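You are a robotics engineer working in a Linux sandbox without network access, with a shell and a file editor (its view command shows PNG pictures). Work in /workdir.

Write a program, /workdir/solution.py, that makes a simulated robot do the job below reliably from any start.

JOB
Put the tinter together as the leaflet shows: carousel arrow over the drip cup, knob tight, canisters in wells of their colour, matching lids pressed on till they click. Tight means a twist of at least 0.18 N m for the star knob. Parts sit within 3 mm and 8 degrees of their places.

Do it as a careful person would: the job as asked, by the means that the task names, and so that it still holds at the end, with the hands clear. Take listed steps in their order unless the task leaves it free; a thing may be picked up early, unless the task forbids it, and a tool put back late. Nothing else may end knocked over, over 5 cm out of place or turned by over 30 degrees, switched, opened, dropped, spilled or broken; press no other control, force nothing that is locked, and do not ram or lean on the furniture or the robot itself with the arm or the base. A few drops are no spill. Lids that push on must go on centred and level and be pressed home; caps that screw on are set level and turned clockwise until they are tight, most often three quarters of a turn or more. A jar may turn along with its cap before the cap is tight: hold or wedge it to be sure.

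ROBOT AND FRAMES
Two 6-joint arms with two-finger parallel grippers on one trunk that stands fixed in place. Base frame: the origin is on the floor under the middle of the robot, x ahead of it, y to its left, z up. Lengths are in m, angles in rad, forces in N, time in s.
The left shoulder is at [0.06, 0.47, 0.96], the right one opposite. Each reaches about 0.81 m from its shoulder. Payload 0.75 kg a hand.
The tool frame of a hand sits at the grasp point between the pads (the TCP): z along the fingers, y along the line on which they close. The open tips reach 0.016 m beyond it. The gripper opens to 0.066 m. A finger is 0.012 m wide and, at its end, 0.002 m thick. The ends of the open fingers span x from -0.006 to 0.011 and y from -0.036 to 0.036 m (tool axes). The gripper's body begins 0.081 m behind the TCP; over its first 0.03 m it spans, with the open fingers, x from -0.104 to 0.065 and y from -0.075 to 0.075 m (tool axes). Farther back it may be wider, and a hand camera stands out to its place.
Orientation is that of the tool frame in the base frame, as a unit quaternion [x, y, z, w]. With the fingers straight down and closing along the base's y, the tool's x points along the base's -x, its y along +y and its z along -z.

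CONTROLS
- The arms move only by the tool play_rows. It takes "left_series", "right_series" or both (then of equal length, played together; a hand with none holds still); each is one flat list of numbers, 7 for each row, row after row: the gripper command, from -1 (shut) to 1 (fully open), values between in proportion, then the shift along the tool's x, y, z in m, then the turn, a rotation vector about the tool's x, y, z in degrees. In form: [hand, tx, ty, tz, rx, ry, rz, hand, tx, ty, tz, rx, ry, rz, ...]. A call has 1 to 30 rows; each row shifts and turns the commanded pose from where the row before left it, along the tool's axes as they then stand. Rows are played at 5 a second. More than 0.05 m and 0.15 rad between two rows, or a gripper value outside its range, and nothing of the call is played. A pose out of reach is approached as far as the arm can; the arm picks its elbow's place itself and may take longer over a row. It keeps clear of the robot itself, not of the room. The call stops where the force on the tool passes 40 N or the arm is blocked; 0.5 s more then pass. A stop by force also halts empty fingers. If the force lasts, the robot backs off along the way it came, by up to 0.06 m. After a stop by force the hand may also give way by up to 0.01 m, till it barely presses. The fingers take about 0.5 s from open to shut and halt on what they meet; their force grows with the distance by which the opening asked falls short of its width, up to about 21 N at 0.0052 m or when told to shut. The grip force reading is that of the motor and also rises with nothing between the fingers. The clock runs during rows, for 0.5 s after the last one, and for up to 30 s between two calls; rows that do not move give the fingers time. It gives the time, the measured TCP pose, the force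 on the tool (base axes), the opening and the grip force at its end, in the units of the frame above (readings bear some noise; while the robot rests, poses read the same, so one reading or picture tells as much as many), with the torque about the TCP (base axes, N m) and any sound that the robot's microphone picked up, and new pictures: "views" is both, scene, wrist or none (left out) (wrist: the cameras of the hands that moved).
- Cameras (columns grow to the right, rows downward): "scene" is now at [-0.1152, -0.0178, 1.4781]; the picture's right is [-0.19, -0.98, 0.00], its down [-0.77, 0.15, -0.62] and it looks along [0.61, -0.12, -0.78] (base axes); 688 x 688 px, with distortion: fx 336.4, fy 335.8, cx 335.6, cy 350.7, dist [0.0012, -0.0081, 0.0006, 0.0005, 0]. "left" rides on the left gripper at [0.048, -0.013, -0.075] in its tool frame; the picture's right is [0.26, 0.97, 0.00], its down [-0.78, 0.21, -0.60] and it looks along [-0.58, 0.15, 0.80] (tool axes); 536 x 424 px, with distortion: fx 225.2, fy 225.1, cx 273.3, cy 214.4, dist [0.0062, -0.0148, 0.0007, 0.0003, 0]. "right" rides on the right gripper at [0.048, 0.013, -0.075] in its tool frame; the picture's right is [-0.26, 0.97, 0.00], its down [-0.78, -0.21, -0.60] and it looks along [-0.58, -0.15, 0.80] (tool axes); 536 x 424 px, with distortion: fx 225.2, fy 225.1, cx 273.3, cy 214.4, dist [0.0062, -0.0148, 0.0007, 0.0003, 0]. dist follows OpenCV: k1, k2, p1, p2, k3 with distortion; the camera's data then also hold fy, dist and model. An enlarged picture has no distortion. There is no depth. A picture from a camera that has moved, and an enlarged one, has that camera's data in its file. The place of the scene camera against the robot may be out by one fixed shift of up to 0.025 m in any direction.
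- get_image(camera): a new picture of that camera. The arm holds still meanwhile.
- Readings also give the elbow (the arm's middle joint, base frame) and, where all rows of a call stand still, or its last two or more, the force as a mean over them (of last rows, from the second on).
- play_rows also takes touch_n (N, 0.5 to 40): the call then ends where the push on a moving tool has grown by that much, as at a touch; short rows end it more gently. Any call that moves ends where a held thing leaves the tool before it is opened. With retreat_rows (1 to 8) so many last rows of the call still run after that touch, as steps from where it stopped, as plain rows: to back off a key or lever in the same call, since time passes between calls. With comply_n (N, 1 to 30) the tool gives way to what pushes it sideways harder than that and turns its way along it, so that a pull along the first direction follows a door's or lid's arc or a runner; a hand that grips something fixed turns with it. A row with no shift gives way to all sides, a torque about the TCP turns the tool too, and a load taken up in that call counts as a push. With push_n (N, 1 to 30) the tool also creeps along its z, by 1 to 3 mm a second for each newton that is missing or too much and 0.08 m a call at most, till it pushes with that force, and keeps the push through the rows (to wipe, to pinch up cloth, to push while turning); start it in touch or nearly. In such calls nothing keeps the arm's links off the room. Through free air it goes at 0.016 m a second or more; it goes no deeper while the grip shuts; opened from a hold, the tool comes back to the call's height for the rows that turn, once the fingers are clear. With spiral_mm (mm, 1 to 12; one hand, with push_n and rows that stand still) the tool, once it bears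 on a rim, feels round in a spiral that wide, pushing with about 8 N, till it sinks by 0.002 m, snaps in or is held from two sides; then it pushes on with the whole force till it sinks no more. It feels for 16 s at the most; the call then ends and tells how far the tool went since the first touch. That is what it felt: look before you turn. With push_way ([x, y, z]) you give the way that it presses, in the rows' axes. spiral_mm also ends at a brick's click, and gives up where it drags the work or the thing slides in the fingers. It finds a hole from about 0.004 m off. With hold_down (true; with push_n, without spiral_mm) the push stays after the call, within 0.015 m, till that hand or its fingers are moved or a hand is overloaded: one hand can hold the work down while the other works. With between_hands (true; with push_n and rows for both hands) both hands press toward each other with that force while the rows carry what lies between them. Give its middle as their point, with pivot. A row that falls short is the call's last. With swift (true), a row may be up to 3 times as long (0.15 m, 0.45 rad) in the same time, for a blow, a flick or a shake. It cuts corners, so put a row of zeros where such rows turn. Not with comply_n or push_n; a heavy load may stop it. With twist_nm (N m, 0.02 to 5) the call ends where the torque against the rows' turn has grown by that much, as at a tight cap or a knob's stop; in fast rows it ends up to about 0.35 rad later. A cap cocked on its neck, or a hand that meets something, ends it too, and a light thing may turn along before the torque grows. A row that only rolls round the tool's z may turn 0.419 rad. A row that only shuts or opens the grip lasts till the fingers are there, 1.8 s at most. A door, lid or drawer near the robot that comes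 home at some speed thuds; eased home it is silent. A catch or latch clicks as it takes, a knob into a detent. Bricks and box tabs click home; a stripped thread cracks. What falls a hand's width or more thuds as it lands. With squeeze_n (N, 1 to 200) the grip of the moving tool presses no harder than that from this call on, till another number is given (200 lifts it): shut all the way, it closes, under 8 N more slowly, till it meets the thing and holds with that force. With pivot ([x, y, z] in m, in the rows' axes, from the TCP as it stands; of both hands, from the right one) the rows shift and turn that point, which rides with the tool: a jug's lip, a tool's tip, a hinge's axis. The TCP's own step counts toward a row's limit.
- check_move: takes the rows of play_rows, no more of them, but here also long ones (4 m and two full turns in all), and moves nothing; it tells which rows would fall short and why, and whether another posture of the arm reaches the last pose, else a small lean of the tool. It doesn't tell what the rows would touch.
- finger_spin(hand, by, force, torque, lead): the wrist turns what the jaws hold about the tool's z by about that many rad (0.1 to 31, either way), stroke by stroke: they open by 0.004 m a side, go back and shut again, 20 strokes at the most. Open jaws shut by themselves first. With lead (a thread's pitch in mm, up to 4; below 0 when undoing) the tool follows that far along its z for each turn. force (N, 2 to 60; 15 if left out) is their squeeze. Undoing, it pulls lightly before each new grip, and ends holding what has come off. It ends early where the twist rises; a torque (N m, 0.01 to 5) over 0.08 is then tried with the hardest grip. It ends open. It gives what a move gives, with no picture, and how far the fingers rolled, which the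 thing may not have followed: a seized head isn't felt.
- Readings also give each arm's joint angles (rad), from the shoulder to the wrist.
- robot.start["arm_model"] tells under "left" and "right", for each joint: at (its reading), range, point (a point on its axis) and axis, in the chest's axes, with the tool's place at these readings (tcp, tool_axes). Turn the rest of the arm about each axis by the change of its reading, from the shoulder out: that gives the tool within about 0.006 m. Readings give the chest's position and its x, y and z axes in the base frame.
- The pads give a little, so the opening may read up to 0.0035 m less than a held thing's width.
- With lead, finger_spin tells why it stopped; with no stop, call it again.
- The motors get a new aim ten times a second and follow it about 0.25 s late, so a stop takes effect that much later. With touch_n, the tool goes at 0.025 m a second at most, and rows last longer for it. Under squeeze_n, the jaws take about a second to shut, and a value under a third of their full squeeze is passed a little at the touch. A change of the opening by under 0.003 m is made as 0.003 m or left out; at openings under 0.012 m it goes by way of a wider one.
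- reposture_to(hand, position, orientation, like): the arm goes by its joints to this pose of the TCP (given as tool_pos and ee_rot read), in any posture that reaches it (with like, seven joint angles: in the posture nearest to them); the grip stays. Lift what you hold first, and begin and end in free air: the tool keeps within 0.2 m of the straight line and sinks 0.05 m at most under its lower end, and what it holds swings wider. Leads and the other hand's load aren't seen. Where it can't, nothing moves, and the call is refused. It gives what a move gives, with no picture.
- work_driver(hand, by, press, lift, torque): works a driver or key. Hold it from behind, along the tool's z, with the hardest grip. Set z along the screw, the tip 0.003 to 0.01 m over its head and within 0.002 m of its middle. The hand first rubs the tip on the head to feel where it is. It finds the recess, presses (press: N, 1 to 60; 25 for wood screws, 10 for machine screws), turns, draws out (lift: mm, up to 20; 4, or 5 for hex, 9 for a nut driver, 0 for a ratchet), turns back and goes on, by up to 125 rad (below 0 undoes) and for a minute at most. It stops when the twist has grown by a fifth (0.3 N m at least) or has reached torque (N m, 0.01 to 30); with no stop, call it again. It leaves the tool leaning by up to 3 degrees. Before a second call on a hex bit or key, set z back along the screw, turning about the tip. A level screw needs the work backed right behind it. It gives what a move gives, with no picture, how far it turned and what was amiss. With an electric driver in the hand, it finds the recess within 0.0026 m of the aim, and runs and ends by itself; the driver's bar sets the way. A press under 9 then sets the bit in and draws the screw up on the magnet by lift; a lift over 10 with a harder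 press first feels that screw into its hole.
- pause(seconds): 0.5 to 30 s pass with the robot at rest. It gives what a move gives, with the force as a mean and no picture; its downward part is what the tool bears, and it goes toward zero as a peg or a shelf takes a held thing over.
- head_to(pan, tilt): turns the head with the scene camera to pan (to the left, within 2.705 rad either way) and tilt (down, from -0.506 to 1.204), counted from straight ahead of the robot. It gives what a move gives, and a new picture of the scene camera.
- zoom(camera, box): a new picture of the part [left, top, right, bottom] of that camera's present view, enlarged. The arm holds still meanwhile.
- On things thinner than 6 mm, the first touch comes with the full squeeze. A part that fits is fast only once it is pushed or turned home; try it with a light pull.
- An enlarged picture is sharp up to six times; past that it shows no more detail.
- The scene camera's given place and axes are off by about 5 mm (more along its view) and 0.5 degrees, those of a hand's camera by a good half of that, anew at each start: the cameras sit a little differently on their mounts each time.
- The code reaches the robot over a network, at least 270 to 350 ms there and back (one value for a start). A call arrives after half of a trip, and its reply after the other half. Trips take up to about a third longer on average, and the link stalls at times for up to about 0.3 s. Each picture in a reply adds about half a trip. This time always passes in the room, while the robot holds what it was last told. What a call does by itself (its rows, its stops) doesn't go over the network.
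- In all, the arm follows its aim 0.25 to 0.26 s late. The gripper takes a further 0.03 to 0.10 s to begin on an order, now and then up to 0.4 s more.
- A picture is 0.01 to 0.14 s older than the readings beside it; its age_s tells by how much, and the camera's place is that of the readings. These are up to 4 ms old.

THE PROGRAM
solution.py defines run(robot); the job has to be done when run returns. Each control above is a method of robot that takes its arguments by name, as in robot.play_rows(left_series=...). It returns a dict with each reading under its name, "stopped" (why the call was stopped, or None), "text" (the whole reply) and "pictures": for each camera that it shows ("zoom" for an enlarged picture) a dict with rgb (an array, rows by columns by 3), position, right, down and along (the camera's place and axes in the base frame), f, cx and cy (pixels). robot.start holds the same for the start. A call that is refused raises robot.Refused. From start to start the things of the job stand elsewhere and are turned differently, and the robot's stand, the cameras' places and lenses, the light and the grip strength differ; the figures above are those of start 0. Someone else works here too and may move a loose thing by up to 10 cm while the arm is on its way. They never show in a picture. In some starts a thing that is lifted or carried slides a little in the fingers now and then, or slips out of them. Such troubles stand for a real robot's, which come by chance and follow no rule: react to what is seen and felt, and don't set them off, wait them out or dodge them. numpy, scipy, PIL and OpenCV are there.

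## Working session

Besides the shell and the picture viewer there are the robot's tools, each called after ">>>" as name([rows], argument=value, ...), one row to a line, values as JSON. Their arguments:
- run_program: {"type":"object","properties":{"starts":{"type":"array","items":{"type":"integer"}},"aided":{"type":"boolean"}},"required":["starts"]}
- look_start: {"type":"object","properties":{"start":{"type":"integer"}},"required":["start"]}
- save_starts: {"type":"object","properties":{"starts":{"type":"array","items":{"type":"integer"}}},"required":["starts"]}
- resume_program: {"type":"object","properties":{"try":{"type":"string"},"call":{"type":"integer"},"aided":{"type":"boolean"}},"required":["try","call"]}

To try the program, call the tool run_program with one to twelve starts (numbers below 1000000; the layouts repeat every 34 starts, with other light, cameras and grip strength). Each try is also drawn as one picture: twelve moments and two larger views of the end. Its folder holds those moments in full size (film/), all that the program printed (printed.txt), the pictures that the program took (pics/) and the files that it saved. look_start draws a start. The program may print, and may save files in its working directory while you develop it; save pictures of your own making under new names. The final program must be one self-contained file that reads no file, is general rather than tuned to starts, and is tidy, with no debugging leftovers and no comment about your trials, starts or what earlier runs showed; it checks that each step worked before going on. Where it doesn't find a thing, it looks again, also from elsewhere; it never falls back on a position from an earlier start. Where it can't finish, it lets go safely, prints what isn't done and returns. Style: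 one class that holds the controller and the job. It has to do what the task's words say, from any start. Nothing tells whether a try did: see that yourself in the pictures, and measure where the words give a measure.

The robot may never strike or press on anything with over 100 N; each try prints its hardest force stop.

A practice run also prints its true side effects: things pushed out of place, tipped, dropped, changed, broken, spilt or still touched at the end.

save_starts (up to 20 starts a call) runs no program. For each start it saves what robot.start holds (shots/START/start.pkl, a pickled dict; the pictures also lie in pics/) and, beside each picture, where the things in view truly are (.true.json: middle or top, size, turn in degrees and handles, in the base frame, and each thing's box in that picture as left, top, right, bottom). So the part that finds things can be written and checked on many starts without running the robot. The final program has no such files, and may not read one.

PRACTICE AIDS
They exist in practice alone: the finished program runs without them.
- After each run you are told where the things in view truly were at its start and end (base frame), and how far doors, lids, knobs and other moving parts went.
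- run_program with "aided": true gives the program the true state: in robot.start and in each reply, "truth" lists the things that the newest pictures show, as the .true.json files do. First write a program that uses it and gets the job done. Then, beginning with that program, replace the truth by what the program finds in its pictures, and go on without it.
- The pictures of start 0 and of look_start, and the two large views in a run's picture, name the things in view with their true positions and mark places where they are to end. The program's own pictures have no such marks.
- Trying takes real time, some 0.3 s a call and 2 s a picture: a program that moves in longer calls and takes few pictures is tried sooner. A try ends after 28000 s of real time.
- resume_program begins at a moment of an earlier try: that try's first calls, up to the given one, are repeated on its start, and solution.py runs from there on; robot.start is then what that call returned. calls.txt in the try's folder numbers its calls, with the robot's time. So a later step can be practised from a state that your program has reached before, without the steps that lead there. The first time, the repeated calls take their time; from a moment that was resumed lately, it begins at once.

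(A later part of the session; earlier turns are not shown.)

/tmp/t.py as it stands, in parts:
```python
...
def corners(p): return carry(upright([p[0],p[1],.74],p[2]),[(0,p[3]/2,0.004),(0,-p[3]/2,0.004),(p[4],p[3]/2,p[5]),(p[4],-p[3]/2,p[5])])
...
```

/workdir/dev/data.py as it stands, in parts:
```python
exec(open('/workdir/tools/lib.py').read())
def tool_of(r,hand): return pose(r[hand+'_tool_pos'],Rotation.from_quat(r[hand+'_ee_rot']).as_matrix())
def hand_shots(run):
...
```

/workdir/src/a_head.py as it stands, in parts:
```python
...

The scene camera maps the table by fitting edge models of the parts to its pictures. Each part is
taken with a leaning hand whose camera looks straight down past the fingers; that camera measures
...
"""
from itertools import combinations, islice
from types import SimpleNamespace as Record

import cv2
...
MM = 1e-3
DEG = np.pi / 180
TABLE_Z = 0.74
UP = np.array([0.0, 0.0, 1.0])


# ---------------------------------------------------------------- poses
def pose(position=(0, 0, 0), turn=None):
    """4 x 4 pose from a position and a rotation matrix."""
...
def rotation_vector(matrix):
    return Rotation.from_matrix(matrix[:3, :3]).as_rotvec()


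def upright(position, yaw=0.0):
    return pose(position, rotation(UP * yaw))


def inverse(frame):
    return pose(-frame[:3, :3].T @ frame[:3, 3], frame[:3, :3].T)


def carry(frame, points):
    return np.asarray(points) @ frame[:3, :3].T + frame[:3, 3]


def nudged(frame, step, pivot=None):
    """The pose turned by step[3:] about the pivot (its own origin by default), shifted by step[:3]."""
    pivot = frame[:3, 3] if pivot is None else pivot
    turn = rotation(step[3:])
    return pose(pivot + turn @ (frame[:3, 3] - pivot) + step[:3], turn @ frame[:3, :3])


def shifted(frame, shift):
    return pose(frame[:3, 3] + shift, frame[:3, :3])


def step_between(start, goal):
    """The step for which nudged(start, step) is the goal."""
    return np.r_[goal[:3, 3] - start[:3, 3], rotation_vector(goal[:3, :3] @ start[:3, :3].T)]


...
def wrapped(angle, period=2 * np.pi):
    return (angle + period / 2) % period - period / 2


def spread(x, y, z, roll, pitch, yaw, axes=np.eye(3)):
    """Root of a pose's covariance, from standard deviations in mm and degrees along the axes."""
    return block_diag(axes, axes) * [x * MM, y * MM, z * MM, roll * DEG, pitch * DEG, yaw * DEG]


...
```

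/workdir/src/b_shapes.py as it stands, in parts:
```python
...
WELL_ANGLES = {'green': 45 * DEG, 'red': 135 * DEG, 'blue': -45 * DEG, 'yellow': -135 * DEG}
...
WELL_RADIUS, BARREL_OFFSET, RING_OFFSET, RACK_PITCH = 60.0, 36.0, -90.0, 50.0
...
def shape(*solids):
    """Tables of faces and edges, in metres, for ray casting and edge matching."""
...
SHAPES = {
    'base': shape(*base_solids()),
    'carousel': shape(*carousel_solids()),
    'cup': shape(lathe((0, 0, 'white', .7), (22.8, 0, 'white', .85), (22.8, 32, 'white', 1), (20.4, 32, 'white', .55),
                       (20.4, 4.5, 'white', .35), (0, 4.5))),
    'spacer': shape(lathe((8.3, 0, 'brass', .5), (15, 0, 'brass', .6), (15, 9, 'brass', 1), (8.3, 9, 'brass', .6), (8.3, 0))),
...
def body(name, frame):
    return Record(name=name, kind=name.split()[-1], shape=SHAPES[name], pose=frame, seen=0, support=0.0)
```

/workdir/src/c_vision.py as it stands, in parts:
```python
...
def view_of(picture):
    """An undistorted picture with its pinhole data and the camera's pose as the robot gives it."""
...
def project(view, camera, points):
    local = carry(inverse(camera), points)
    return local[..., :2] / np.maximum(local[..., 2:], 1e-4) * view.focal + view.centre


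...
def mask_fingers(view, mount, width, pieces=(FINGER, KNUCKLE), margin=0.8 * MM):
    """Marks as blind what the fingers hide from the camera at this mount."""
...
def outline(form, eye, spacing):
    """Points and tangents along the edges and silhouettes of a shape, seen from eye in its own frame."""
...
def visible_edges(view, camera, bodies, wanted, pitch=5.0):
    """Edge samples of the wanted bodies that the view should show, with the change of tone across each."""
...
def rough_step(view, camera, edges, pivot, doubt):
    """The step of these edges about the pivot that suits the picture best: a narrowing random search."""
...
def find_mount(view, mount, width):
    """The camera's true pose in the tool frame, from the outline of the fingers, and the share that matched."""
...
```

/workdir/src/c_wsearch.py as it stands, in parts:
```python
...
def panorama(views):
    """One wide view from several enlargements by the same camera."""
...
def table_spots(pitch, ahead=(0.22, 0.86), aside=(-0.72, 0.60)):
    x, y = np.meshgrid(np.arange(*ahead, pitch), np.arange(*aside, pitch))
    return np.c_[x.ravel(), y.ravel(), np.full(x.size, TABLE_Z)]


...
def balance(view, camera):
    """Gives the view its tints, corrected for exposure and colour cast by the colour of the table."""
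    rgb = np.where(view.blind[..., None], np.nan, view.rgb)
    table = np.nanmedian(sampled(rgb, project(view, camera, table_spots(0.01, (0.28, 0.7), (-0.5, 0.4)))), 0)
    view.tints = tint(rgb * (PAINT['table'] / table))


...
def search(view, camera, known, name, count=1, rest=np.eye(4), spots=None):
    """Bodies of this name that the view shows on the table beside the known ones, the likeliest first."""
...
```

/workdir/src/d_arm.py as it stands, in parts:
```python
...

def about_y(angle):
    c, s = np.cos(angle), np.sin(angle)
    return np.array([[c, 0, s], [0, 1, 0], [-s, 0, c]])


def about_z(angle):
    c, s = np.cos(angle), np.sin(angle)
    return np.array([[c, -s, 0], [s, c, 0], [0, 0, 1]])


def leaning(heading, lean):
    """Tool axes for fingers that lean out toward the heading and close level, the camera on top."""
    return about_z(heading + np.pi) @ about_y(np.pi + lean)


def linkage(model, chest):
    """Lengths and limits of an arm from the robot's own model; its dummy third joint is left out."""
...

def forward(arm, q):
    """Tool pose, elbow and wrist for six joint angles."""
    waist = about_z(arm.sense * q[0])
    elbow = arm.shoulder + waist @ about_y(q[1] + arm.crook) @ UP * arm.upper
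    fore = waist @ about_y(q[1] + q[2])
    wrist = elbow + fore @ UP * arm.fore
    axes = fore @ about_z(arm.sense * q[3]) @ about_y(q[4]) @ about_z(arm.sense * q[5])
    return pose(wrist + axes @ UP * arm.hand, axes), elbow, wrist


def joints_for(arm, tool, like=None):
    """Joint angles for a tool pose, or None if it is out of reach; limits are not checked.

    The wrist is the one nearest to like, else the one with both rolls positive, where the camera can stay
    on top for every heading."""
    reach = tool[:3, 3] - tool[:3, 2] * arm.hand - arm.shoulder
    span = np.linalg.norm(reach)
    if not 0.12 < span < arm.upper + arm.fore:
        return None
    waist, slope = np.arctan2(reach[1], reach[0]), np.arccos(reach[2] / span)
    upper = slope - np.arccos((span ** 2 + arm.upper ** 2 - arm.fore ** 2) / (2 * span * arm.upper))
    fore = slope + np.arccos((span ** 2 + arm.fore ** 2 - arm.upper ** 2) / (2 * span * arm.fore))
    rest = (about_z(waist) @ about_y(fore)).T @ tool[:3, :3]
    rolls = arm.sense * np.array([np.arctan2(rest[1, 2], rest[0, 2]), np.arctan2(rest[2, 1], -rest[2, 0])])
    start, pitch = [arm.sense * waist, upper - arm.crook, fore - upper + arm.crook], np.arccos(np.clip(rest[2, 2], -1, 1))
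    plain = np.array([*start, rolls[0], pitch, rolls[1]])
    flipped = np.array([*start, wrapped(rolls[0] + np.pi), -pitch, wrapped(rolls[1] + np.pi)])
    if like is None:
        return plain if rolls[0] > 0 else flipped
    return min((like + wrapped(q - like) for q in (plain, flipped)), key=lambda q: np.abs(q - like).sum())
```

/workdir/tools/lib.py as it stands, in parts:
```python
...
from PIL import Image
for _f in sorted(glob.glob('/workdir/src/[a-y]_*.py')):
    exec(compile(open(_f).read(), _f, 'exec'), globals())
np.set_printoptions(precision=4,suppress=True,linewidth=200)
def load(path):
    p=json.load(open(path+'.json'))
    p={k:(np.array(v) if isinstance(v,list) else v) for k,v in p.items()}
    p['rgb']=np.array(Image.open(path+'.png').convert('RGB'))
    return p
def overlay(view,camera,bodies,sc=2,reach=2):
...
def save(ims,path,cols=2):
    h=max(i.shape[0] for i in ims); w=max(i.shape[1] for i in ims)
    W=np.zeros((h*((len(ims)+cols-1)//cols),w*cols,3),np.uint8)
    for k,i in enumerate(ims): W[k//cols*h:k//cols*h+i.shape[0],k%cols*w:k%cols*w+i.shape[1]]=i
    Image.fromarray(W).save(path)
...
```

```bash
cd /workdir && git mv 2>/dev/null; mv src/c_wsearch.py src/d_search.py; mv src/d_arm.py src/e_arm.py
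python - <<'E'
s=open('src/a_head.py').read()
i=s.index('def spread')
s=s[:i]+'''def spread(x, y, z, roll, pitch, yaw, axes=np.eye(3), lever=np.zeros(3)):
    """Root of a pose's covariance, from standard deviations in mm and degrees along the axes.

    The lever leads from the point about which it may turn to its origin."""
    root = block_diag(axes, axes) * [x * MM, y * MM, z * MM, roll * DEG, pitch * DEG, yaw * DEG]
    root[:3] += np.cross(root[3:].T, lever).T
    return root


FIXED = spread(0, 0, 0, 0, 0, 0)
'''
s=s.replace("import combinations, islice","import combinations, islice, product")
open('src/a_head.py','w').write(s)
s=open('src/e_arm.py').read()
i=s.index('def joints_for')
s=s[:i]+'''def joints_for(link, tool):
    """Joint angles for a tool pose, one set for each way to hold the wrist; none if it is out of reach."""
    reach = tool[:3, 3] - tool[:3, 2] * link.hand - link.shoulder
    span = np.linalg.norm(reach)
    if not 0.12 < span < link.upper + link.fore:
        return []
    waist, slope = np.arctan2(reach[1], reach[0]), np.arccos(reach[2] / span)
    upper = slope - np.arccos((span ** 2 + link.upper ** 2 - link.fore ** 2) / (2 * span * link.upper))
    fore = slope + np.arccos((span ** 2 + link.fore ** 2 - link.upper ** 2) / (2 * span * link.fore))
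    rest = (about_z(waist) @ about_y(fore)).T @ tool[:3, :3]
    rolls = link.sense * np.array([np.arctan2(rest[1, 2], rest[0, 2]), np.arctan2(rest[2, 1], -rest[2, 0])])
    start, pitch = [link.sense * waist, upper - link.crook, fore - upper + link.crook], np.arccos(np.clip(rest[2, 2], -1, 1))
    return [np.array([*start, rolls[0], pitch, rolls[1]]),
            np.array([*start, wrapped(rolls[0] + np.pi), -pitch, wrapped(rolls[1] + np.pi)])]


def nearest(postures, like):
    if not postures:
        raise RuntimeError('a pose is out of reach')
    return min((like + wrapped(q - like) for q in postures), key=lambda q: np.abs(q - like).sum())


def true_tool(arm, q, error=None):
    """Where the tool truly is at these readings, given the errors of the joints, the mounting and the hand."""
    error = arm.error if error is None else error
    return nudged(forward(arm.link, q + error[:6])[0], error[6:12], arm.link.shoulder) @ nudged(np.eye(4), error[12:])


def readings_for(arm, tool):
    """The joint readings at which the tool truly has this pose."""
    mounting = nudged(np.eye(4), arm.error[6:12], arm.link.shoulder)
    nominal = inverse(mounting) @ tool @ inverse(nudged(np.eye(4), arm.error[12:]))
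    return [q - arm.error[:6] for q in joints_for(arm.link, nominal)]


def calibrate(arm, slopes, camera, covariance):
    """Kalman update of the arm's errors from where its camera was found to be."""
    expected = slopes @ arm.doubt @ slopes.T
    gain = arm.doubt @ slopes.T @ np.linalg.inv(expected)
    for _ in range(3):
        arm.error = arm.error + gain @ step_between(true_tool(arm, arm.joints) @ arm.mount, camera)
    arm.doubt = arm.doubt - gain @ (expected - covariance) @ gain.T


def give_and_friction(link, q, load):
    """How far the soft joints give under gravity and a downward load on the tool, and how far friction holds them back."""
    def energy(angles):
        tool, elbow, wrist = forward(link, angles)
        hand = 0.8 * (wrist[2] + 0.08 * tool[2, 2]) + 0.12 * carry(tool, (-0.05, 0, -0.11))[2]
        return 9.81 * (0.75 * elbow[2] + 0.35 * wrist[2] + hand) + load * tool[2, 3]

    torques = (energy(q) - np.array([energy(q + change) for change in 1e-4 * np.eye(6)])) / 1e-4
    return SOFTNESS * torques, FRICTION + [0, 1.27e-3 * abs(torques[1]), 0, 0, 0, 0]


def awkwardness(link, q):
    """A cost for nearness to joint limits, a straight elbow or a straight wrist; infinite if too near."""
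    margins = np.minimum(q - link.limits[:, 0], link.limits[:, 1] - q)
    margins = np.r_[margins - 0.06, q[2] - link.crook - 0.3, abs(q[4]) - 0.2]
    return np.sum((0.08 / (margins + 0.04)) ** 2) if margins.min() > 0 else np.inf


# ---------------------------------------------------------------- room for the hand

def skin(corners, pitch):
    """Points over the faces of the convex solid round the corners (mm)."""
    points = []
    for triangle in corners[ConvexHull(corners).simplices]:
        count = int(np.ptp(triangle, axis=0).max() / pitch * 2) + 1
        points += [np.array([i, j, count - i - j]) @ triangle / count for i in range(count + 1) for j in range(count + 1 - i)]
    cells = np.unique(np.round(np.array(points) / pitch), axis=0, return_index=True)[1]
    return np.vstack([corners, np.array(points)[cells]]) * MM


FINGER_SKIN = np.vstack([skin(FINGER, 9), skin(KNUCKLE, 14)])
HAND_SKIN = np.vstack([skin(np.array(list(product(*sides)), float), 16) for sides in (
    [(-35, 35), (-85, 85), (-130, -68)], [(-104, -30), (-30, 30), (-140, -81)], [(30, 65), (-40, 40), (-115, -75)])])
PAD = np.array([4, 0, 10]) * MM


def hand_points(arm, q, opening):
    """Points (x, y, z, radius) that fill out the hand and the forearm.

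    The fingertips count as a little higher than they are: they are meant to come near what a part stands on."""
    tool = true_tool(arm, q)
    fingers = np.vstack([(FINGER_SKIN + [0, opening / 2, 0]) * [1, side, 1] for side in (1, -1)])
    raised = np.outer(np.clip(0.4 * fingers[:, 2] + 4 * MM, 0, 8 * MM), UP)
    points = np.vstack([carry(tool, fingers) + raised, carry(tool, HAND_SKIN)])
    _, elbow, wrist = forward(arm.link, q + arm.error[:6])
    limb = np.vstack([np.linspace(elbow, wrist, 9), np.linspace(wrist, carry(tool, [0, 0, -0.13]), 3)])
    return np.vstack([np.c_[points, np.zeros(len(points))], np.c_[limb, np.full(len(limb), 0.045)]])


def gaps_to(bodies, points):
    """The least distance of the points (x, y, z, radius) from each body, then from the table and the trunk."""
    places, radii = points[:, :3], points[:, 3]
    gaps = np.full(len(bodies), 0.05)
    for index, thing in enumerate(bodies):
        local = carry(inverse(thing.pose), places)
        near = np.all(np.abs(local - thing.shape.middle) < thing.shape.half + 0.05 + radii[:, None], 1)
        if near.any():
            x, y, z = local[near].T[:, :, None]
            cx, cy, r0, z0, r1, z1 = thing.shape.faces[thing.shape.faces[:, 5] > thing.shape.faces[:, 3], :6].T
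            apart = [np.maximum(np.hypot(x - cx, y - cy) - np.maximum(r0, r1), np.maximum(z0 - z, z - z1))]
            apart += [np.max(local[near] @ normals.T - offsets, 1)[:, None] for normals, offsets, _ in thing.shape.prisms]
            gaps[index] = min(0.05, np.min(np.hstack(apart).min(1) - radii[near]))
    trunk = np.maximum(places[:, 0] - TRUNK_FRONT, places[:, 2] - TRUNK_TOP)
    return np.r_[gaps, np.min(places[:, 2] - radii) - TABLE_Z, np.min(trunk - radii)]
'''
s=s.replace("def forward(arm, q)","def forward(link, q)")
i=s.index('def forward'); j=s.index('def joints_for')
s=s[:i]+s[i:j].replace('arm.','link.')+s[j:]
s=s.replace('''def about_y''','''TRUNK_FRONT, TRUNK_TOP = 0.21, 0.845
SOFTNESS = np.array([15, 2.8, 3.0, 14, 8, 0]) * 1e-3
FRICTION = np.array([5, 3, 7, 2.4, 1.9, 4.7]) * 1e-3
FIRST_DOUBT = block_diag(np.eye(6) * 2.3 * DEG, spread(14, 14, 5, .7, .7, .7), spread(1.5, 1.5, 1.5, .7, .7, .7)) ** 2
DRIFT = block_diag(np.eye(6) * 0.04 * DEG, spread(.5, .5, .4, 0, 0, 0), spread(0, 0, 0, .08, .08, .08)) ** 2


def about_y''',1)
open('src/e_arm.py','w').write(s)
E
cat > src/f_plan.py <<'E'


# ---------------------------------------------------------------- choosing grasps

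def handling(height, width, mouth, period=None, squeeze=200, weight=0.2):
    """How a kind of part is taken (mm, N): the height and width at which it is gripped, how deep it enters its seat,
    and the turn after which it looks the same to the fingers (None if it is round)."""
    return Record(height=height * MM, width=width * MM, mouth=mouth * MM, period=period, squeeze=squeeze, weight=weight)


HANDLING = {
    'cup': handling(22, 45.6, 6.7), 'carousel': handling(26, 36, 55, 360 * DEG, weight=2), 'spacer': handling(9, 30, 21),
    'knob': handling(22, 28.4, 12), 'canister': handling(67, 46, 10.6, 360 * DEG, weight=0.7),
    'stirrer': handling(97, 10, 70), 'lid': handling(11, 48, 44), 'plunger': handling(97, 18.8, 55)}
LEANS, HEADINGS = np.arange(0, 61, 10) * DEG, np.arange(0, 360, 10) * DEG
JAW_ROOM, HOVER = 16 * MM, 20 * MM


def grasp_on(kind, lean, heading):
    """The tool's pose in the frame of the part that it holds."""
    axes = leaning(heading, lean)
    return pose(HANDLING[kind].height * UP - axes @ PAD, axes)


def grasps_at(arm, kind, frame, rise, obstacles):
    """Rows (cost, lean, heading, six joints) for the ways to hold a part at the frame and to lift it by rise."""
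    rows = []
    obstacles = [other for other in obstacles
                 if np.linalg.norm(other.pose[:2, 3] - frame[:2, 3]) < 0.25 + other.shape.reach]
    for lean, heading in product(LEANS, HEADINGS):
        tool = frame @ grasp_on(kind, lean, heading)
        high = readings_for(arm, shifted(tool, rise * UP))
        for q in readings_for(arm, tool) if high else []:
            cost = max(awkwardness(arm.link, q), awkwardness(arm.link, nearest(high, q)))
            if cost < np.inf:
                gaps = gaps_to(obstacles, hand_points(arm, q, HANDLING[kind].width + JAW_ROOM))
                if gaps.min() > 3 * MM:
                    cost += np.sum((7 * MM / gaps) ** 2) + ((lean - 30 * DEG) / (25 * DEG)) ** 2
                    rows.append([cost, lean, heading, *q])
    return np.array(rows).reshape(-1, 9)


def best_pair(kind, takes, puts):
    """The cheapest way to take a part that also serves to put it down: cost, take, put."""
    if not len(takes) or not len(puts):
        return np.inf, None, None
    change = takes[:, None] - puts
    costs = takes[:, :1] + puts[:, 0] + 0.15 * np.sum(change[..., 6:] ** 2, -1)
    costs[np.abs(change[..., 1]) > DEG] = np.inf
    if HANDLING[kind].period:
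        costs[np.abs(wrapped(change[..., 2])) > DEG] = np.inf
    take, put = np.unravel_index(costs.argmin(), costs.shape)
    return costs[take, put], takes[take], puts[put]
E
cat > dev/plan_test.py <<'E'
exec(open('/workdir/tools/lib.py').read())
import sys
M=pickle.load(open('dev/maps.pkl','rb')); st=pickle.load(open('shots/0/start.pkl','rb'))
arms=[Record(name=h,link=linkage(st['arm_model'][h],np.array(st['chest position'])),error=np.zeros(18)) for h in ('left','right')]
print(len(FINGER_SKIN),len(HAND_SKIN),arms[0].link)
for run in list(M)[int(sys.argv[1]):int(sys.argv[2])]:
    B=[body(*b) for b in M[run]]; g=lambda n:[b for b in B if b.name==n]
    base=g('base')[0].pose; car=base@pose([0,0,.07]); print(run,base[:2,3])
    P=np.array([b.pose[:3,3] for b in g('plunger')]); d=np.linalg.svd(P-P.mean(0))[2][0]
    B.append(body('rack',upright([*P.mean(0)[:2],TABLE_Z],np.arctan2(d[1],d[0])+np.pi/2)))
    can={c:car@upright([.06*np.cos(a),.06*np.sin(a),.0064],a) for c,a in WELL_ANGLES.items()}
    steps=[('cup',base@pose([-.09,0,.006])),('carousel',car),('spacer',car@pose([0,0,.034])),('knob',car@pose([0,0,.043]))]
    steps+=[(c+' canister',can[c]) for c in can]+[('stirrer',can[c]@pose([0,0,.004])) for c in can]+[(c+' lid',can[c]@pose([0,0,.0678])) for c in can]+[('plunger',can[c]@pose([.036,0,.003])) for c in can]
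    done=[]
    for name,seat in steps:
        kind=name.split()[-1]; t=time.time(); best=[]
        for arm in arms:
            puts=grasps_at(arm,kind,seat,HANDLING[kind].mouth+HOVER,B+[body(name,seat)])
            for part in g(name):
                if any(part is d for d in done): continue
                takes=grasps_at(arm,kind,part.pose,.045,B)
                best.append((*best_pair(kind,takes,puts),arm.name,part,len(takes),puts[:,0].min(initial=99)))
        c,a,b,h,part,_,_=min(best,key=lambda x:x[0])
        print('  %-16s %5.1f %-5s'%(name,c,h),None if a is None else ((a[1:3]/DEG).round(),round(b[2]/DEG),a[0].round(1),b[0].round(1)),'put min',[round(float(x[-1]),1) for x in (best[0],best[-1])],'%.1fs'%(time.time()-t))
        if a is None: part=[p for p in g(name) if not any(p is d for d in done)][0]
        part.pose=seat; done.append(part)
E
OMP_NUM_THREADS=1 python dev/plan_test.py 2 4 | sed 's/np.float64//g; s/array//g'
```

```text
143 358 namespace(shoulder=([0.0602, 0.4699, 0.9599]), sense=(-1.0), upper=(0.30581276951755954), crook=(0.19589502287701438), fore=(0.3000295485448058), hand=(0.19974719021803533), limits=([[-3.0543,  3.0543],
       [-1.8151,  1.2217],
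       [ 0.0349,  3.1067],
       [-3.0543,  3.0543],
       [-1.8326,  2.1991],
       [-3.0543,  3.0543]]))
runs/008_start104 [ 0.5446 -0.1244]
  cup                4.5 left  (([ 40., 280.]), 310, (1.3), (3.0)) put min [3.0, 1.3] 0.7s
  carousel           inf left  None put min [99.0, 1.2] 0.5s
  spacer             inf left  (([0., 0.]), 300, (2.7), (5.0)) put min [5.0, 1.9] 0.5s
  knob               inf left  (([ 20., 280.]), 300, (2.8), (3.9)) put min [3.9, 1.6] 0.3s
  green canister     3.3 right (([ 30., 320.]), 320, (1.5), (1.5)) put min [3.7, 1.3] 0.7s
  red canister       2.9 right (([ 30., 210.]), 210, (1.1), (1.1)) put min [1.5, 1.1] 0.7s
  blue canister      2.7 right (([ 30., 140.]), 140, (1.0), (1.5)) put min [99.0, 1.5] 0.5s
  yellow canister    3.7 right (([ 30., 220.]), 220, (1.4), (1.4)) put min [99.0, 1.2] 0.9s
  stirrer            2.8 right (([40., 30.]), 20, (1.2), (1.5)) put min [99.0, 1.5] 1.3s
  stirrer            2.4 right (([30., 30.]), 300, (1.1), (1.2)) put min [1.9, 1.2] 1.2s
  stirrer            2.6 right (([30., 40.]), 110, (1.2), (1.3)) put min [99.0, 1.3] 0.8s
  stirrer            2.6 right (([30., 50.]), 210, (1.4), (1.2)) put min [99.0, 1.2] 0.7s
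  green lid          4.4 right (([ 30., 340.]), 330, (1.5), (2.6)) put min [8.0, 2.6] 0.5s
  red lid            4.3 right (([30., 20.]), 210, (2.2), (2.0)) put min [2.6, 2.0] 0.8s
  blue lid           4.2 right (([ 30., 100.]), 130, (1.8), (2.3)) put min [99.0, 2.3] 1.0s
  yellow lid         3.5 right (([30., 90.]), 200, (1.3), (2.0)) put min [99.0, 1.9] 0.7s
  plunger            6.0 right (([40., 50.]), 0, (1.3), (4.6)) put min [6.6, 4.6] 0.4s
  plunger            3.5 right (([40., 10.]), 210, (1.6), (1.7)) put min [1.7, 1.6] 0.5s
  plunger            3.9 right (([40., 50.]), 110, (1.7), (2.2)) put min [99.0, 2.0] 0.3s
  plunger            4.8 right (([50., 40.]), 200, (2.2), (2.2)) put min [99.0, 1.5] 0.5s
runs/009_start105 [ 0.5592 -0.002 ]
  cup                3.1 left  (([20., 10.]), 340, (1.2), (1.7)) put min [1.6, 2.5] 0.6s
  carousel           3.0 left  (([ 40., 290.]), 290, (1.4), (1.5)) put min [1.5, 1.5] 0.4s
  spacer             4.2 left  (([40., 30.]), 350, (1.7), (2.3)) put min [2.2, 2.2] 0.4s
  knob               3.6 left  (([ 40., 240.]), 300, (1.4), (1.8)) put min [1.8, 1.7] 0.3s
  green canister     6.0 right (([50., 10.]), 10, (2.6), (2.5)) put min [1.9, 2.5] 0.6s
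  red canister       3.5 right (([ 40., 240.]), 240, (1.2), (1.7)) put min [1.2, 1.7] 0.6s
  blue canister      3.6 right (([ 40., 110.]), 110, (1.1), (2.1)) put min [99.0, 2.0] 0.5s
  yellow canister    4.7 right (([ 20., 140.]), 140, (1.4), (1.7)) put min [2.2, 1.3] 0.9s
  stirrer            inf left  None put min [1.9, 99.0] 0.9s
  stirrer            3.1 right (([40., 10.]), 290, (1.3), (1.6)) put min [1.2, 1.6] 0.8s
  stirrer            3.4 right (([40., 10.]), 70, (1.4), (1.9)) put min [99.0, 1.9] 0.5s
  stirrer            2.6 right (([30., 10.]), 150, (1.3), (1.3)) put min [1.9, 1.3] 0.4s
  green lid          inf left  None put min [3.0, 99.0] 0.4s
  red lid            5.0 right (([40.,  0.]), 250, (1.9), (2.8)) put min [1.9, 2.8] 0.7s
  blue lid           5.1 right (([40., 80.]), 110, (2.0), (3.0)) put min [99.0, 3.0] 0.4s
  yellow lid         3.6 right (([30., 90.]), 200, (1.3), (2.0)) put min [3.5, 2.0] 0.5s
  plunger            inf left  None put min [2.6, 99.0] 0.3s
  plunger            4.0 right (([40., 20.]), 260, (1.6), (2.4)) put min [1.5, 2.4] 0.4s
  plunger            4.7 right (([50., 50.]), 110, (2.0), (2.7)) put min [99.0, 2.7] 0.2s
  plunger            5.5 right (([50., 40.]), 200, (3.0), (2.3)) put min [2.6, 1.6] 0.3s
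```

```bash
cd /workdir && cat > src/g_robot.py <<'E'


# ---------------------------------------------------------------- the robot and its job

class Assembler:
    """Drives both arms, keeps the map of the table and works through the leaflet."""

    def __init__(self, robot):
        self.robot, self.things, self.arms = robot, [], []
        self.scene_error = np.eye(4)
        start = robot.start
        for name, side in (('left', 1), ('right', -1)):
            self.arms.append(Record(
                name=name, link=linkage(start['arm_model'][name], np.array(start['chest position'])),
                rest=pose([0.34, 0.48 * side, 1.08], leaning(-50 * DEG * side, 45 * DEG)), parked=False,
                mount=inverse(self.read_tool(start, name)) @ view_of(start['pictures'][name]).given,
                error=np.zeros(18), doubt=FIRST_DOUBT, bias=np.zeros(6), aim=None, jaws=1.0, held=None, grip=None))
        self.note(start)

    # ---- moving

    @staticmethod
    def read_tool(reply, name):
        return pose(reply[name + '_tool_pos'], Rotation.from_quat(reply[name + '_ee_rot']).as_matrix())

    def note(self, reply):
        """Takes the readings of a reply."""
        for arm in self.arms:
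            rough = np.delete(reply[arm.name + '_joint angles'], 2)
            arm.joints = nearest(joints_for(arm.link, self.read_tool(reply, arm.name)) or [rough], rough)
            arm.width = reply[arm.name + '_gripper_width']
            self.follow(arm)
        return reply

    @staticmethod
    def follow(arm):
        arm.tool = true_tool(arm, arm.joints)
        if arm.held:
            arm.held.pose = arm.tool @ arm.grip

    @staticmethod
    def aim_for(arm, q, way, push=0.0):
        """The joints to command so that the arm, moving this way and pushing down so hard, comes to rest at q."""
        give, friction = give_and_friction(arm.link, q, (HANDLING[arm.held.kind].weight if arm.held else 0) - push)
        return q - give + friction * np.clip(way / 2e-3, -1, 1) + arm.bias

    @staticmethod
    def rows_to(arm, joints):
        """Rows that take the commanded pose to that of these joints."""
        start, goal, rows = arm.aim, forward(arm.link, joints)[0], []
        step = step_between(start, goal)
        count = int(max(np.linalg.norm(step[:3]) / 0.045, np.linalg.norm(step[3:]) / 0.145)) + 1
        for share in np.arange(1, count + 1) / count:
            change = inverse(arm.aim) @ nudged(start, step * share)
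            rows.append([arm.jaws, *change[:3, 3], *rotation_vector(change) / DEG])
            arm.aim = nudged(start, step * share)
        return rows

    def play(self, arm, rows, **options):
        arm.parked = False
        for first in range(0, len(rows), 30):
            series = [float(value) for row in rows[first:first + 30] for value in row]
            reply = self.note(self.robot.play_rows(**{arm.name + '_series': series}, **options))
            if reply['stopped']:
                self.say('STOP', reply['stopped'])  # dev
                arm.aim = forward(arm.link, self.aim_for(arm, arm.joints, np.zeros(6)))[0]
                break
        return reply

    def glide(self, arm, *goals, pace=0.02, push=0.0, free=True, **options):
        """Moves the tool through the goals on straight lines, by pace for each row. In free air it learns from the miss."""
        tool, q, rows = arm.tool, arm.joints, []
        for goal in goals:
            step = step_between(tool, goal)
            count = int(max(np.linalg.norm(step[:3]) / pace, np.linalg.norm(step[3:]) / 0.125)) + 1
            for share in np.arange(1, count + 1) / count:
                before, q = q, nearest(readings_for(arm, nudged(tool, step * share)), q)
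                rows += self.rows_to(arm, self.aim_for(arm, q, (q - before) * count, push))
            tool = goal
        reply = self.play(arm, rows + [[arm.jaws, 0, 0, 0, 0, 0, 0]], **options)
        self.trace('glide', arm, q, (q - before) * count, free, goal)  # dev
        if free and not reply['stopped']:
            arm.bias = arm.bias + 0.3 * np.clip(q - arm.joints, -0.01, 0.01)
        return reply

    def set_jaws(self, arm, width, **options):
        arm.jaws = float(np.clip((width + 0.3 * MM) / (33 * MM) - 1, -1, 1)) if width else -1.0
        return self.play(arm, [[arm.jaws, 0, 0, 0, 0, 0, 0]], **options)

    def swing(self, arm, q, splits=2):
        """Goes to q by the joints; where the robot refuses the whole way, in halves."""
        aim = self.aim_for(arm, q, q - arm.joints)
        tool = forward(arm.link, aim)[0]
        try:
            reply = self.note(self.robot.reposture_to(
                hand=arm.name, position=tool[:3, 3].tolist(), orientation=Rotation.from_matrix(tool[:3, :3]).as_quat().tolist(),
                like=np.insert(aim, 2, 0).tolist()))
        except self.robot.Refused as refusal:
            self.say('refused', refusal)  # dev
            if not splits:
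                raise RuntimeError(f'the {arm.name} arm finds no way: {refusal}') from refusal
            self.swing(arm, (arm.joints + q) / 2, splits - 1)
            return self.swing(arm, q, splits - 1)
        arm.aim, arm.parked = tool, False
        if reply['stopped']:
            arm.aim = forward(arm.link, self.aim_for(arm, arm.joints, np.zeros(6)))[0]
            raise RuntimeError(f'the {arm.name} arm was stopped: {reply["stopped"]}')

    def room_at(self, arm, q):
        """The least gap between the arm, with what it holds, and anything else."""
        points = hand_points(arm, q, arm.width)
        if arm.held:
            rims = carry(true_tool(arm, q) @ arm.grip, outline(arm.held.shape, UP, 10 * MM)[0])
            points = np.vstack([points, np.c_[rims, np.zeros(len(rims))]])
        return gaps_to([thing for thing in self.things if thing is not arm.held], points).min()

    def travel(self, arm, goal):
        """Goes to the joints of the goal, raising the arm at its shoulder as far as it takes to pass over everything."""
        start, shoulder = arm.joints, np.eye(6)[1]
        ends = [(true_tool(arm, q)[:3, 3], self.room_at(arm, q)) for q in (start, goal)]

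        def clear(q):
            place = true_tool(arm, q)[:3, 3]
            wanted = min(room - 3 * MM + 0.25 * np.linalg.norm(place - end) for end, room in ends)
            return self.room_at(arm, q) > min(wanted, 0.03)

        for first, last in sorted(product((0, 0.06, 0.12, 0.2, 0.32, 0.5), repeat=2), key=lambda pair: sum(pair) + max(pair)):
            stops = [start] + [start - first * shoulder] * (first > 0) + [goal - last * shoulder] * (last > 0) + [goal]
            path = [q for a, b in zip(stops, stops[1:]) for q in np.linspace(a, b, int(np.abs(b - a).sum() / 0.06) + 2)]
            if all(clear(q) for q in path):
                self.say('  travel', first, last)  # dev
                for q in stops[1:]:
                    self.swing(arm, q)
                return
        raise RuntimeError(f'the {arm.name} arm has no free way')

    def park(self, arm):
        if not arm.parked:
            self.travel(arm, min(readings_for(arm, arm.rest), key=lambda q: abs(q[3])))
            arm.parked = True

    # ---- seeing

    def picture(self, camera, box=None):
        if box is None:
            return view_of(self.robot.get_image(camera=camera)['pictures'][camera])
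        return view_of(self.robot.zoom(camera=camera, box=[float(edge) for edge in box])['pictures']['zoom'])

    def table_view(self):
        """The table as the scene camera shows it, in three enlargements."""
        wide = view_of(self.robot.start['pictures']['scene'])
        half, size = 0.36 * wide.focal[0], np.array(wide.blind.shape[::-1])
        middles = np.clip(project(wide, wide.given, [(0.5, y, 0.78) for y in (-0.05, 0.3, -0.4)]), half, size - half)
        return panorama([self.picture('scene', [*middle - half, *middle + half]) for middle in middles])

    def named(self, name):
        return [thing for thing in self.things if thing.name == name]

    def survey(self):
        """Maps the table with both arms out of the way."""
        for arm in self.arms:
            self.park(arm)
        view = self.table_view()
        camera = view.given
        balance(view, camera)
        for name, count in STOCK.items():
            self.things += search(view, camera, self.things, name, count, pose(UP * 6 * MM * (name == 'plunger')))
            if name in ('base', 'spacer'):
                spreads = dict.fromkeys(range(len(self.things)), spread(20, 20, 0, 0, 0, 5))
                camera, _ = fit([view], camera, spread(0, 0, 15, .5, .5, 0), self.things, spreads, (5, 4, 3, 2))
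        places = np.array([plunger.pose[:2, 3] for plunger in self.named('plunger')])
        along = np.linalg.svd(places - places.mean(0))[2][0]
        self.things.append(body('rack', upright([*places.mean(0), TABLE_Z], np.arctan2(along[1], along[0]) + np.pi / 2)))
        self.scene_error = camera @ inverse(view.given)
        self.shown('survey', view, camera)  # dev

    def find_camera(self, arm):
        """Finds how the hand's camera sits, and then where the arm truly is."""
        view = self.picture(arm.name)
        mount, support = find_mount(view, arm.mount, arm.width)
        self.say('mount', arm.name, step_between(arm.mount, mount) * 1e3, support)  # dev
        arm.mount = mount
        self.look(arm)

    def look(self, arm, zoom=None):
        """Corrects the arm, the things in view and the held part's place in the fingers from the hand's camera."""
        views = [self.picture(arm.name)]
        camera = arm.tool @ arm.mount
        if zoom is not None:
            middle = np.clip(project(views[0], camera, zoom), 90, np.array(views[0].blind.shape[::-1]) - 90)
            views.append(self.picture(arm.name, [*middle - 90, *middle + 90]))
        for view in views:
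            mask_fingers(view, arm.mount, arm.width)
        arm.doubt = arm.doubt + DRIFT
        slopes = np.transpose([step_between(camera, true_tool(arm, arm.joints, arm.error + change) @ arm.mount)
                               for change in 1e-5 * np.eye(18)]) / 1e-5
        doubt = np.linalg.cholesky(slopes @ arm.doubt @ slopes.T)
        spreads = {index: SEATED if thing.seat or thing.kind == 'base' else LOOSE for index, thing in enumerate(self.things)
                   if thing is not arm.held and thing.kind != 'leaflet'}
        before = camera  # dev
        if np.linalg.norm(doubt[:3]) > 2 * MM:
            edges = visible_edges(views[0], camera, self.things, spreads)
            camera = nudged(camera, -rough_step(views[0], camera, edges, camera[:3, 3], doubt))
            if arm.held:
                arm.held.pose = camera @ inverse(arm.mount) @ arm.grip
        camera, covariance = fit(views, camera, doubt, self.things, spreads, (7, 4, 2, 2))
        calibrate(arm, slopes, camera, covariance)
        self.follow(arm)
        slid = np.zeros(6)  # dev
        if arm.held:
            part = arm.held
            old = part.pose  # dev
            axes = np.column_stack([np.cross(arm.tool[:3, 1], part.pose[:3, 2]), arm.tool[:3, 1], part.pose[:3, 2]])
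            slide = spread(1.5, .4, 1, .3, 1, 2, axes, -HANDLING[part.kind].height * part.pose[:3, 2])
            fit(views, camera, FIXED, self.things, {self.things.index(part): slide}, (7, 4, 2, 2))
            arm.grip = inverse(arm.tool) @ part.pose
            slid = step_between(old, part.pose)  # dev
        self.looked(arm, views, before, camera, slid)  # dev
E
cat > src/h_job.py <<'E'

    # ---- taking and putting

    def seat_pose(self, seat):
        return seat.local if seat.host is None else seat.host.pose @ seat.local

    def places_for(self, arm, part, seat):
        frame = self.seat_pose(seat)
        others = [thing for thing in self.things if thing is not part]
        return grasps_at(arm, part.kind, frame, seat.mouth + HOVER, others + [body(part.name, frame)])

    def waysides(self, part):
        """Free places where one hand can set the part down for the other, or for a new grip."""
        if part.kind == 'plunger':
            taken = [other.seat.host for other in self.named('plunger') if other.seat]
            return [seat_on(host, 'plunger') for host in self.things if host.kind == 'canister' and host not in taken]
        spots = table_spots(0.02, (0.3, 0.5), (-0.3, 0.3))
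        spots = spots[np.argsort(np.max([np.linalg.norm(spots - arm.link.shoulder, axis=1) for arm in self.arms], 0))]
        others, chosen = [thing for thing in self.things if thing is not part], []
        radius = np.max(np.abs(part.shape.middle[:2]) + part.shape.half[:2])
        ring = np.array([[radius * np.cos(angle), radius * np.sin(angle), z, 0] for angle in HEADINGS for z in (0.005, 0.07)])
        for spot in spots:
            if len(chosen) < 5 and all(np.linalg.norm(spot - other) > 0.05 for other in chosen):
                if gaps_to(others, np.vstack([ring, np.zeros(4)]) + [*spot, 0])[:-2].min() > 0.02:
                    chosen.append(spot)
        return [Record(host=None, local=upright(spot), mouth=0.0) for spot in chosen]

    def plan(self, parts, seat):
        """The next move toward the seat for one of the parts: (cost, arm, part, take, put, seat or wayside)."""
        kind = parts[0].kind
        puts = [self.places_for(arm, parts[0], seat) for arm in self.arms]
        takes = [(arm, part, grasps_at(arm, kind, part.pose, LIFT, self.things)) for arm in self.arms for part in parts]
        moves = [(*best_pair(kind, ways, puts[arm is self.arms[1]]), arm, part, seat) for arm, part, ways in takes]
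        if min(move[0] for move in moves) > 9:
            for wayside in self.waysides(parts[0]):
                tables = [self.places_for(arm, parts[0], wayside) for arm in self.arms]
                for turn in HEADINGS if HANDLING[kind].period else [0]:
                    turned = [ways - turn * np.eye(9)[2] for ways in tables]
                    onward = min(best_pair(kind, *pair)[0] for pair in zip(turned, puts))
                    stop = Record(host=wayside.host, local=wayside.local @ upright([0, 0, 0], turn), mouth=wayside.mouth)
                    for arm, part, ways in takes:
                        cost, take, put = best_pair(kind, ways, turned[arm is self.arms[1]])
                        moves.append((cost + onward + 3, take, put, arm, part, stop))
        best = min(moves, key=lambda move: move[0])
        if best[0] == np.inf:
            raise RuntimeError(f'no hand can bring the {parts[0].name} to its place')
        return best[1:]

    def take(self, arm, part, way):
        """Grips the part and lifts it."""
        data = HANDLING[part.kind]

        def grasp(height=0.0):
            return shifted(part.pose @ grasp_on(part.kind, *way[1:3]), height * UP)

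        self.park(self.arms[arm is self.arms[0]])
        self.travel(arm, nearest(readings_for(arm, grasp(LIFT)), way[3:]))
        self.set_jaws(arm, data.width + JAW_ROOM)
        self.look(arm)
        self.glide(arm, grasp(0.022))
        self.look(arm)
        self.glide(arm, grasp(0.008), grasp(), pace=0.008)
        self.set_jaws(arm, 0, squeeze_n=data.squeeze)
        self.say('  width %.1f' % (arm.width * 1e3), 'miss', step_between(grasp(), arm.tool) * 1e3)  # dev
        grip = inverse(arm.tool) @ part.pose
        point = carry(grip, data.height * UP)
        arm.held, arm.grip = part, nudged(grip, np.array([0, -point[1], 0, 0, 0, 0]))
        part.seat = None
        self.look(arm)
        self.glide(arm, shifted(arm.tool, 0.01 * UP), shifted(arm.tool, LIFT * UP), pace=0.012)
        self.look(arm)

    def offset(self, part, frame):
        return step_between(frame, part.pose)

    def put(self, arm, part, seat, turn, joints):
        """Brings the held part to the seat and lowers it in."""
        def frame():
            return self.seat_pose(seat) @ upright([0, 0, 0], turn)

        def over(height):
            return shifted(frame(), height * UP) @ inverse(arm.grip)

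        self.travel(arm, nearest(readings_for(arm, over(seat.mouth + HOVER)), joints))
        self.look(arm)
        self.glide(arm, over(seat.mouth + 8 * MM))
        self.look(arm)
        self.say('  above', self.offset(part, frame()) * 1e3)  # dev
        for attempt in range(5):
            self.glide(arm, over(seat.mouth + 3 * MM), over(-2 * MM), pace=4 * MM, free=False)
            self.say('  down', self.offset(part, frame()) * 1e3)  # dev
            self.look(arm)
            height = self.offset(part, frame())[2]
            self.say('  seen', self.offset(part, frame()) * 1e3)  # dev
            if height < 2 * MM:
                break
            self.glide(arm, shifted(arm.tool, 5 * MM * UP))
        self.set_jaws(arm, HANDLING[part.kind].width + JAW_ROOM)
        arm.held, part.seat = None, seat if seat.host else None
        self.glide(arm, shifted(arm.tool, LIFT * UP), pace=0.012)
        self.look(arm)
        self.say('  left', self.offset(part, frame()) * 1e3)  # dev

    def fit_part(self, name, host):
        """Brings one loose part of this name to its seat on the host."""
        seat = seat_on(host, name)
        parts = [part for part in self.named(name) if not part.seat]
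        for _ in range(3):
            take, put, arm, part, stop = self.plan(parts, seat)
            self.say(name, arm.name, 'lean/heading', take[1:3] / DEG, put[2] / DEG, 'cost', take[0], put[0], 'final' if stop is seat else stop.local[:3, 3])  # dev
            self.take(arm, part, take)
            self.put(arm, part, stop, 0 if HANDLING[part.kind].period else put[2] - take[2], put[3:])
            if stop is seat:
                return
            parts = [part]

    def prepare(self):
        self.survey()
        for arm in self.arms:
            self.find_camera(arm)

    def steps(self):
        """The leaflet's steps in order: a part's name and the name of what it goes on."""
        steps = [('cup', 'base'), ('carousel', 'base'), ('spacer', 'carousel'), ('knob', 'base')]
        steps += [(paint + ' canister', 'carousel') for paint in WELL_ANGLES]
        for name in ('stirrer', '{} lid', 'plunger'):
            steps += [(name.format(paint), paint + ' canister') for paint in WELL_ANGLES]
        return steps
E
cat >> src/f_plan.py <<'E'


def seat_on(host, name):
    """Where a part of this name belongs on its host, and how deep it enters there."""
    kind, angle = name.split()[-1], WELL_ANGLES.get(name.split()[0], 0)
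    place = {'cup': (RING_OFFSET, 0, 6), 'carousel': (0, 0, 70), 'spacer': (0, 0, 34), 'knob': (0, 0, 113),
             'canister': (WELL_RADIUS * np.cos(angle), WELL_RADIUS * np.sin(angle), 6.4),
             'stirrer': (0, 0, 4), 'lid': (0, 0, 67.8), 'plunger': (BARREL_OFFSET, 0, 3)}[kind]
    return Record(host=host, local=upright(np.array(place) * MM, angle * (kind == 'canister')), mouth=HANDLING[kind].mouth)
E
python - <<'E'
s=open('/workdir/src/f_plan.py').read()
s=s.replace("JAW_ROOM, HOVER = 16 * MM, 20 * MM","""JAW_ROOM, HOVER, LIFT = 16 * MM, 20 * MM, 45 * MM
STOCK = {'carousel': 1, 'base': 1, 'leaflet': 1, **{f'{paint} {kind}': 1 for kind in ('canister', 'lid') for paint in WELL_ANGLES},
         'cup': 1, 'stirrer': 4, 'plunger': 4, 'knob': 1, 'spacer': 1}
LOOSE, SEATED = spread(1.2, 1.2, 0, 0, 0, 3), spread(.5, .5, .2, .1, .1, .5)""")
open('/workdir/src/f_plan.py','w').write(s)
s=open('/workdir/src/b_shapes.py').read()
s=s.replace("pose=frame, seen=0","pose=frame, seat=None, seen=0")
open('/workdir/src/b_shapes.py','w').write(s)
s=open('/workdir/src/a_head.py').read()
s=s.replace("from types import SimpleNamespace as Record\n","")
s=s.replace("""UP = np.array([0.0, 0.0, 1.0])
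""","""UP = np.array([0.0, 0.0, 1.0])
Record = type('Record', (SimpleNamespace,), {'__eq__': object.__eq__, '__ne__': object.__ne__, '__hash__': object.__hash__})
""").replace("import combinations, islice, product\n","import combinations, islice, product\nfrom types import SimpleNamespace\n")
open('/workdir/src/a_head.py','w').write(s)
s=open('/workdir/tools/lib.py').read()
s=s.replace("""for _f in sorted(glob.glob('/workdir/src/[a-y]_*.py')):
    exec(compile(open(_f).read(), _f, 'exec'), globals())""","""_src=''.join(open(_f).read() for _f in sorted(glob.glob('/workdir/src/[a-y]_*.py')))
import linecache; linecache.cache['all.py']=(len(_src),None,_src.splitlines(True),'all.py')
exec(compile(_src,'all.py','exec'), globals())""")
open('/workdir/tools/lib.py','w').write(s)
E
cat > dev/harness.py <<'E'
exec(open('/workdir/tools/lib.py').read())
import io, traceback, copyreg
class _P(pickle.Pickler):
    def persistent_id(self,o):
        for n,s in SHAPES.items():
            if o is s: return n
        return 'Record' if o is Record else None
class _U(pickle.Unpickler):
    def persistent_load(self,p): return Record if p=='Record' else SHAPES[p]
def dump(o,path):
    with open(path,'wb') as f: _P(f).dump(o)
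def undump(path):
    with open(path,'rb') as f: return _U(f).load()
class Proxy:
    def __init__(s,r): s.r=r; s.start=r.start; s.Refused=r.Refused; s.n=0; s.last=r.start; s.log=[]
    def __getattr__(s,k):
        f=getattr(s.r,k)
        def g(**a):
            s.n+=1; r=f(**a)
            if 'time_s' in r: s.last=r
            s.log.append((s.n,k,a,{x:y for x,y in r.items() if x!='pictures'})); return r
        return g
def fmt(x):
    if isinstance(x,np.ndarray): return '['+' '.join('%.1f'%v if abs(v)>=1 or True else '%.2f'%v for v in x.ravel())+']'
    if isinstance(x,(float,np.floating)): return '%.2f'%x
    return str(x)
class Dev(Assembler):
    nlook=0; traces=None; pictures=True
    def say(s,*a): print('%d t%.0f'%(s.robot.n,s.robot.last['time_s']),*map(fmt,a),flush=True)
    def trace(s,tag,arm,q,way,free,goal):
        s.traces=(s.traces or [])+[(s.robot.n,arm.name,q,arm.joints,way,free,arm.bias,arm.held and arm.held.kind,step_between(goal,arm.tool))]
    def shown(s,tag,view,cam):
        save([overlay(view,cam,s.things,1)],'%s_%d.jpg'%(tag,s.robot.n),1)
    def looked(s,arm,views,before,cam,slid):
        low=[(t.name,int(t.seen),round(float(t.support),2)) for t in s.things if t.seen>=20 and t.support<.45 and t.kind!='leaflet' and t is not arm.held]
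        h=arm.held
        s.say('    look',step_between(before,cam)*1e3,*(('held',int(h.seen),h.support,slid*1e3) if h else ()),low or '')
        if s.pictures: save([overlay(v,cam,s.things,2 if k==0 else 1) for k,v in enumerate(views)],'look_%d.jpg'%s.robot.n,2)
    def checkpoint(s,step):
        st={k:v for k,v in vars(s).items() if k not in('robot','traces')}
        dump((step,st,{k:v for k,v in s.robot.start.items()}),'state_%d.pkl'%s.robot.n); s.say('== checkpoint',step)
def begin(robot):
    P=Proxy(robot); cfg=json.load(open('/workdir/dev/cfg.json'))
    if robot.start['time_s']>0:
        step,st,start=undump('/workdir/runs/%s/state_%d.pkl'%(cfg['try'],cfg['call']))
        job=Dev.__new__(Dev); vars(job).update(st); job.robot=P; P.n=cfg['call']; P.start=start
    else:
        job=Dev(P); step=None
    return job,step,cfg
def finish(job):
    pickle.dump((job.robot.log,job.traces),open('log.pkl','wb'))
def run_steps(robot):
    job,step,cfg=begin(robot)
    try:
        if step is None: job.prepare(); step=0
        for k,(name,host) in enumerate(job.steps()):
            if step<=k<cfg['until'] and k not in cfg.get('skip',[]):
                job.checkpoint(k); job.fit_part(name,job.named(host)[0])
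        job.checkpoint(cfg['until'])
    except Exception: traceback.print_exc(file=__import__('sys').stdout)
    finish(job)
E
cat > solution.py <<'E'
exec(open('/workdir/dev/harness.py').read())
def run(robot): run_steps(robot)
E
echo '{"until":3}' > dev/cfg.json; python -c "exec(open('/workdir/dev/harness.py').read())"
```

```text
(no output)
```

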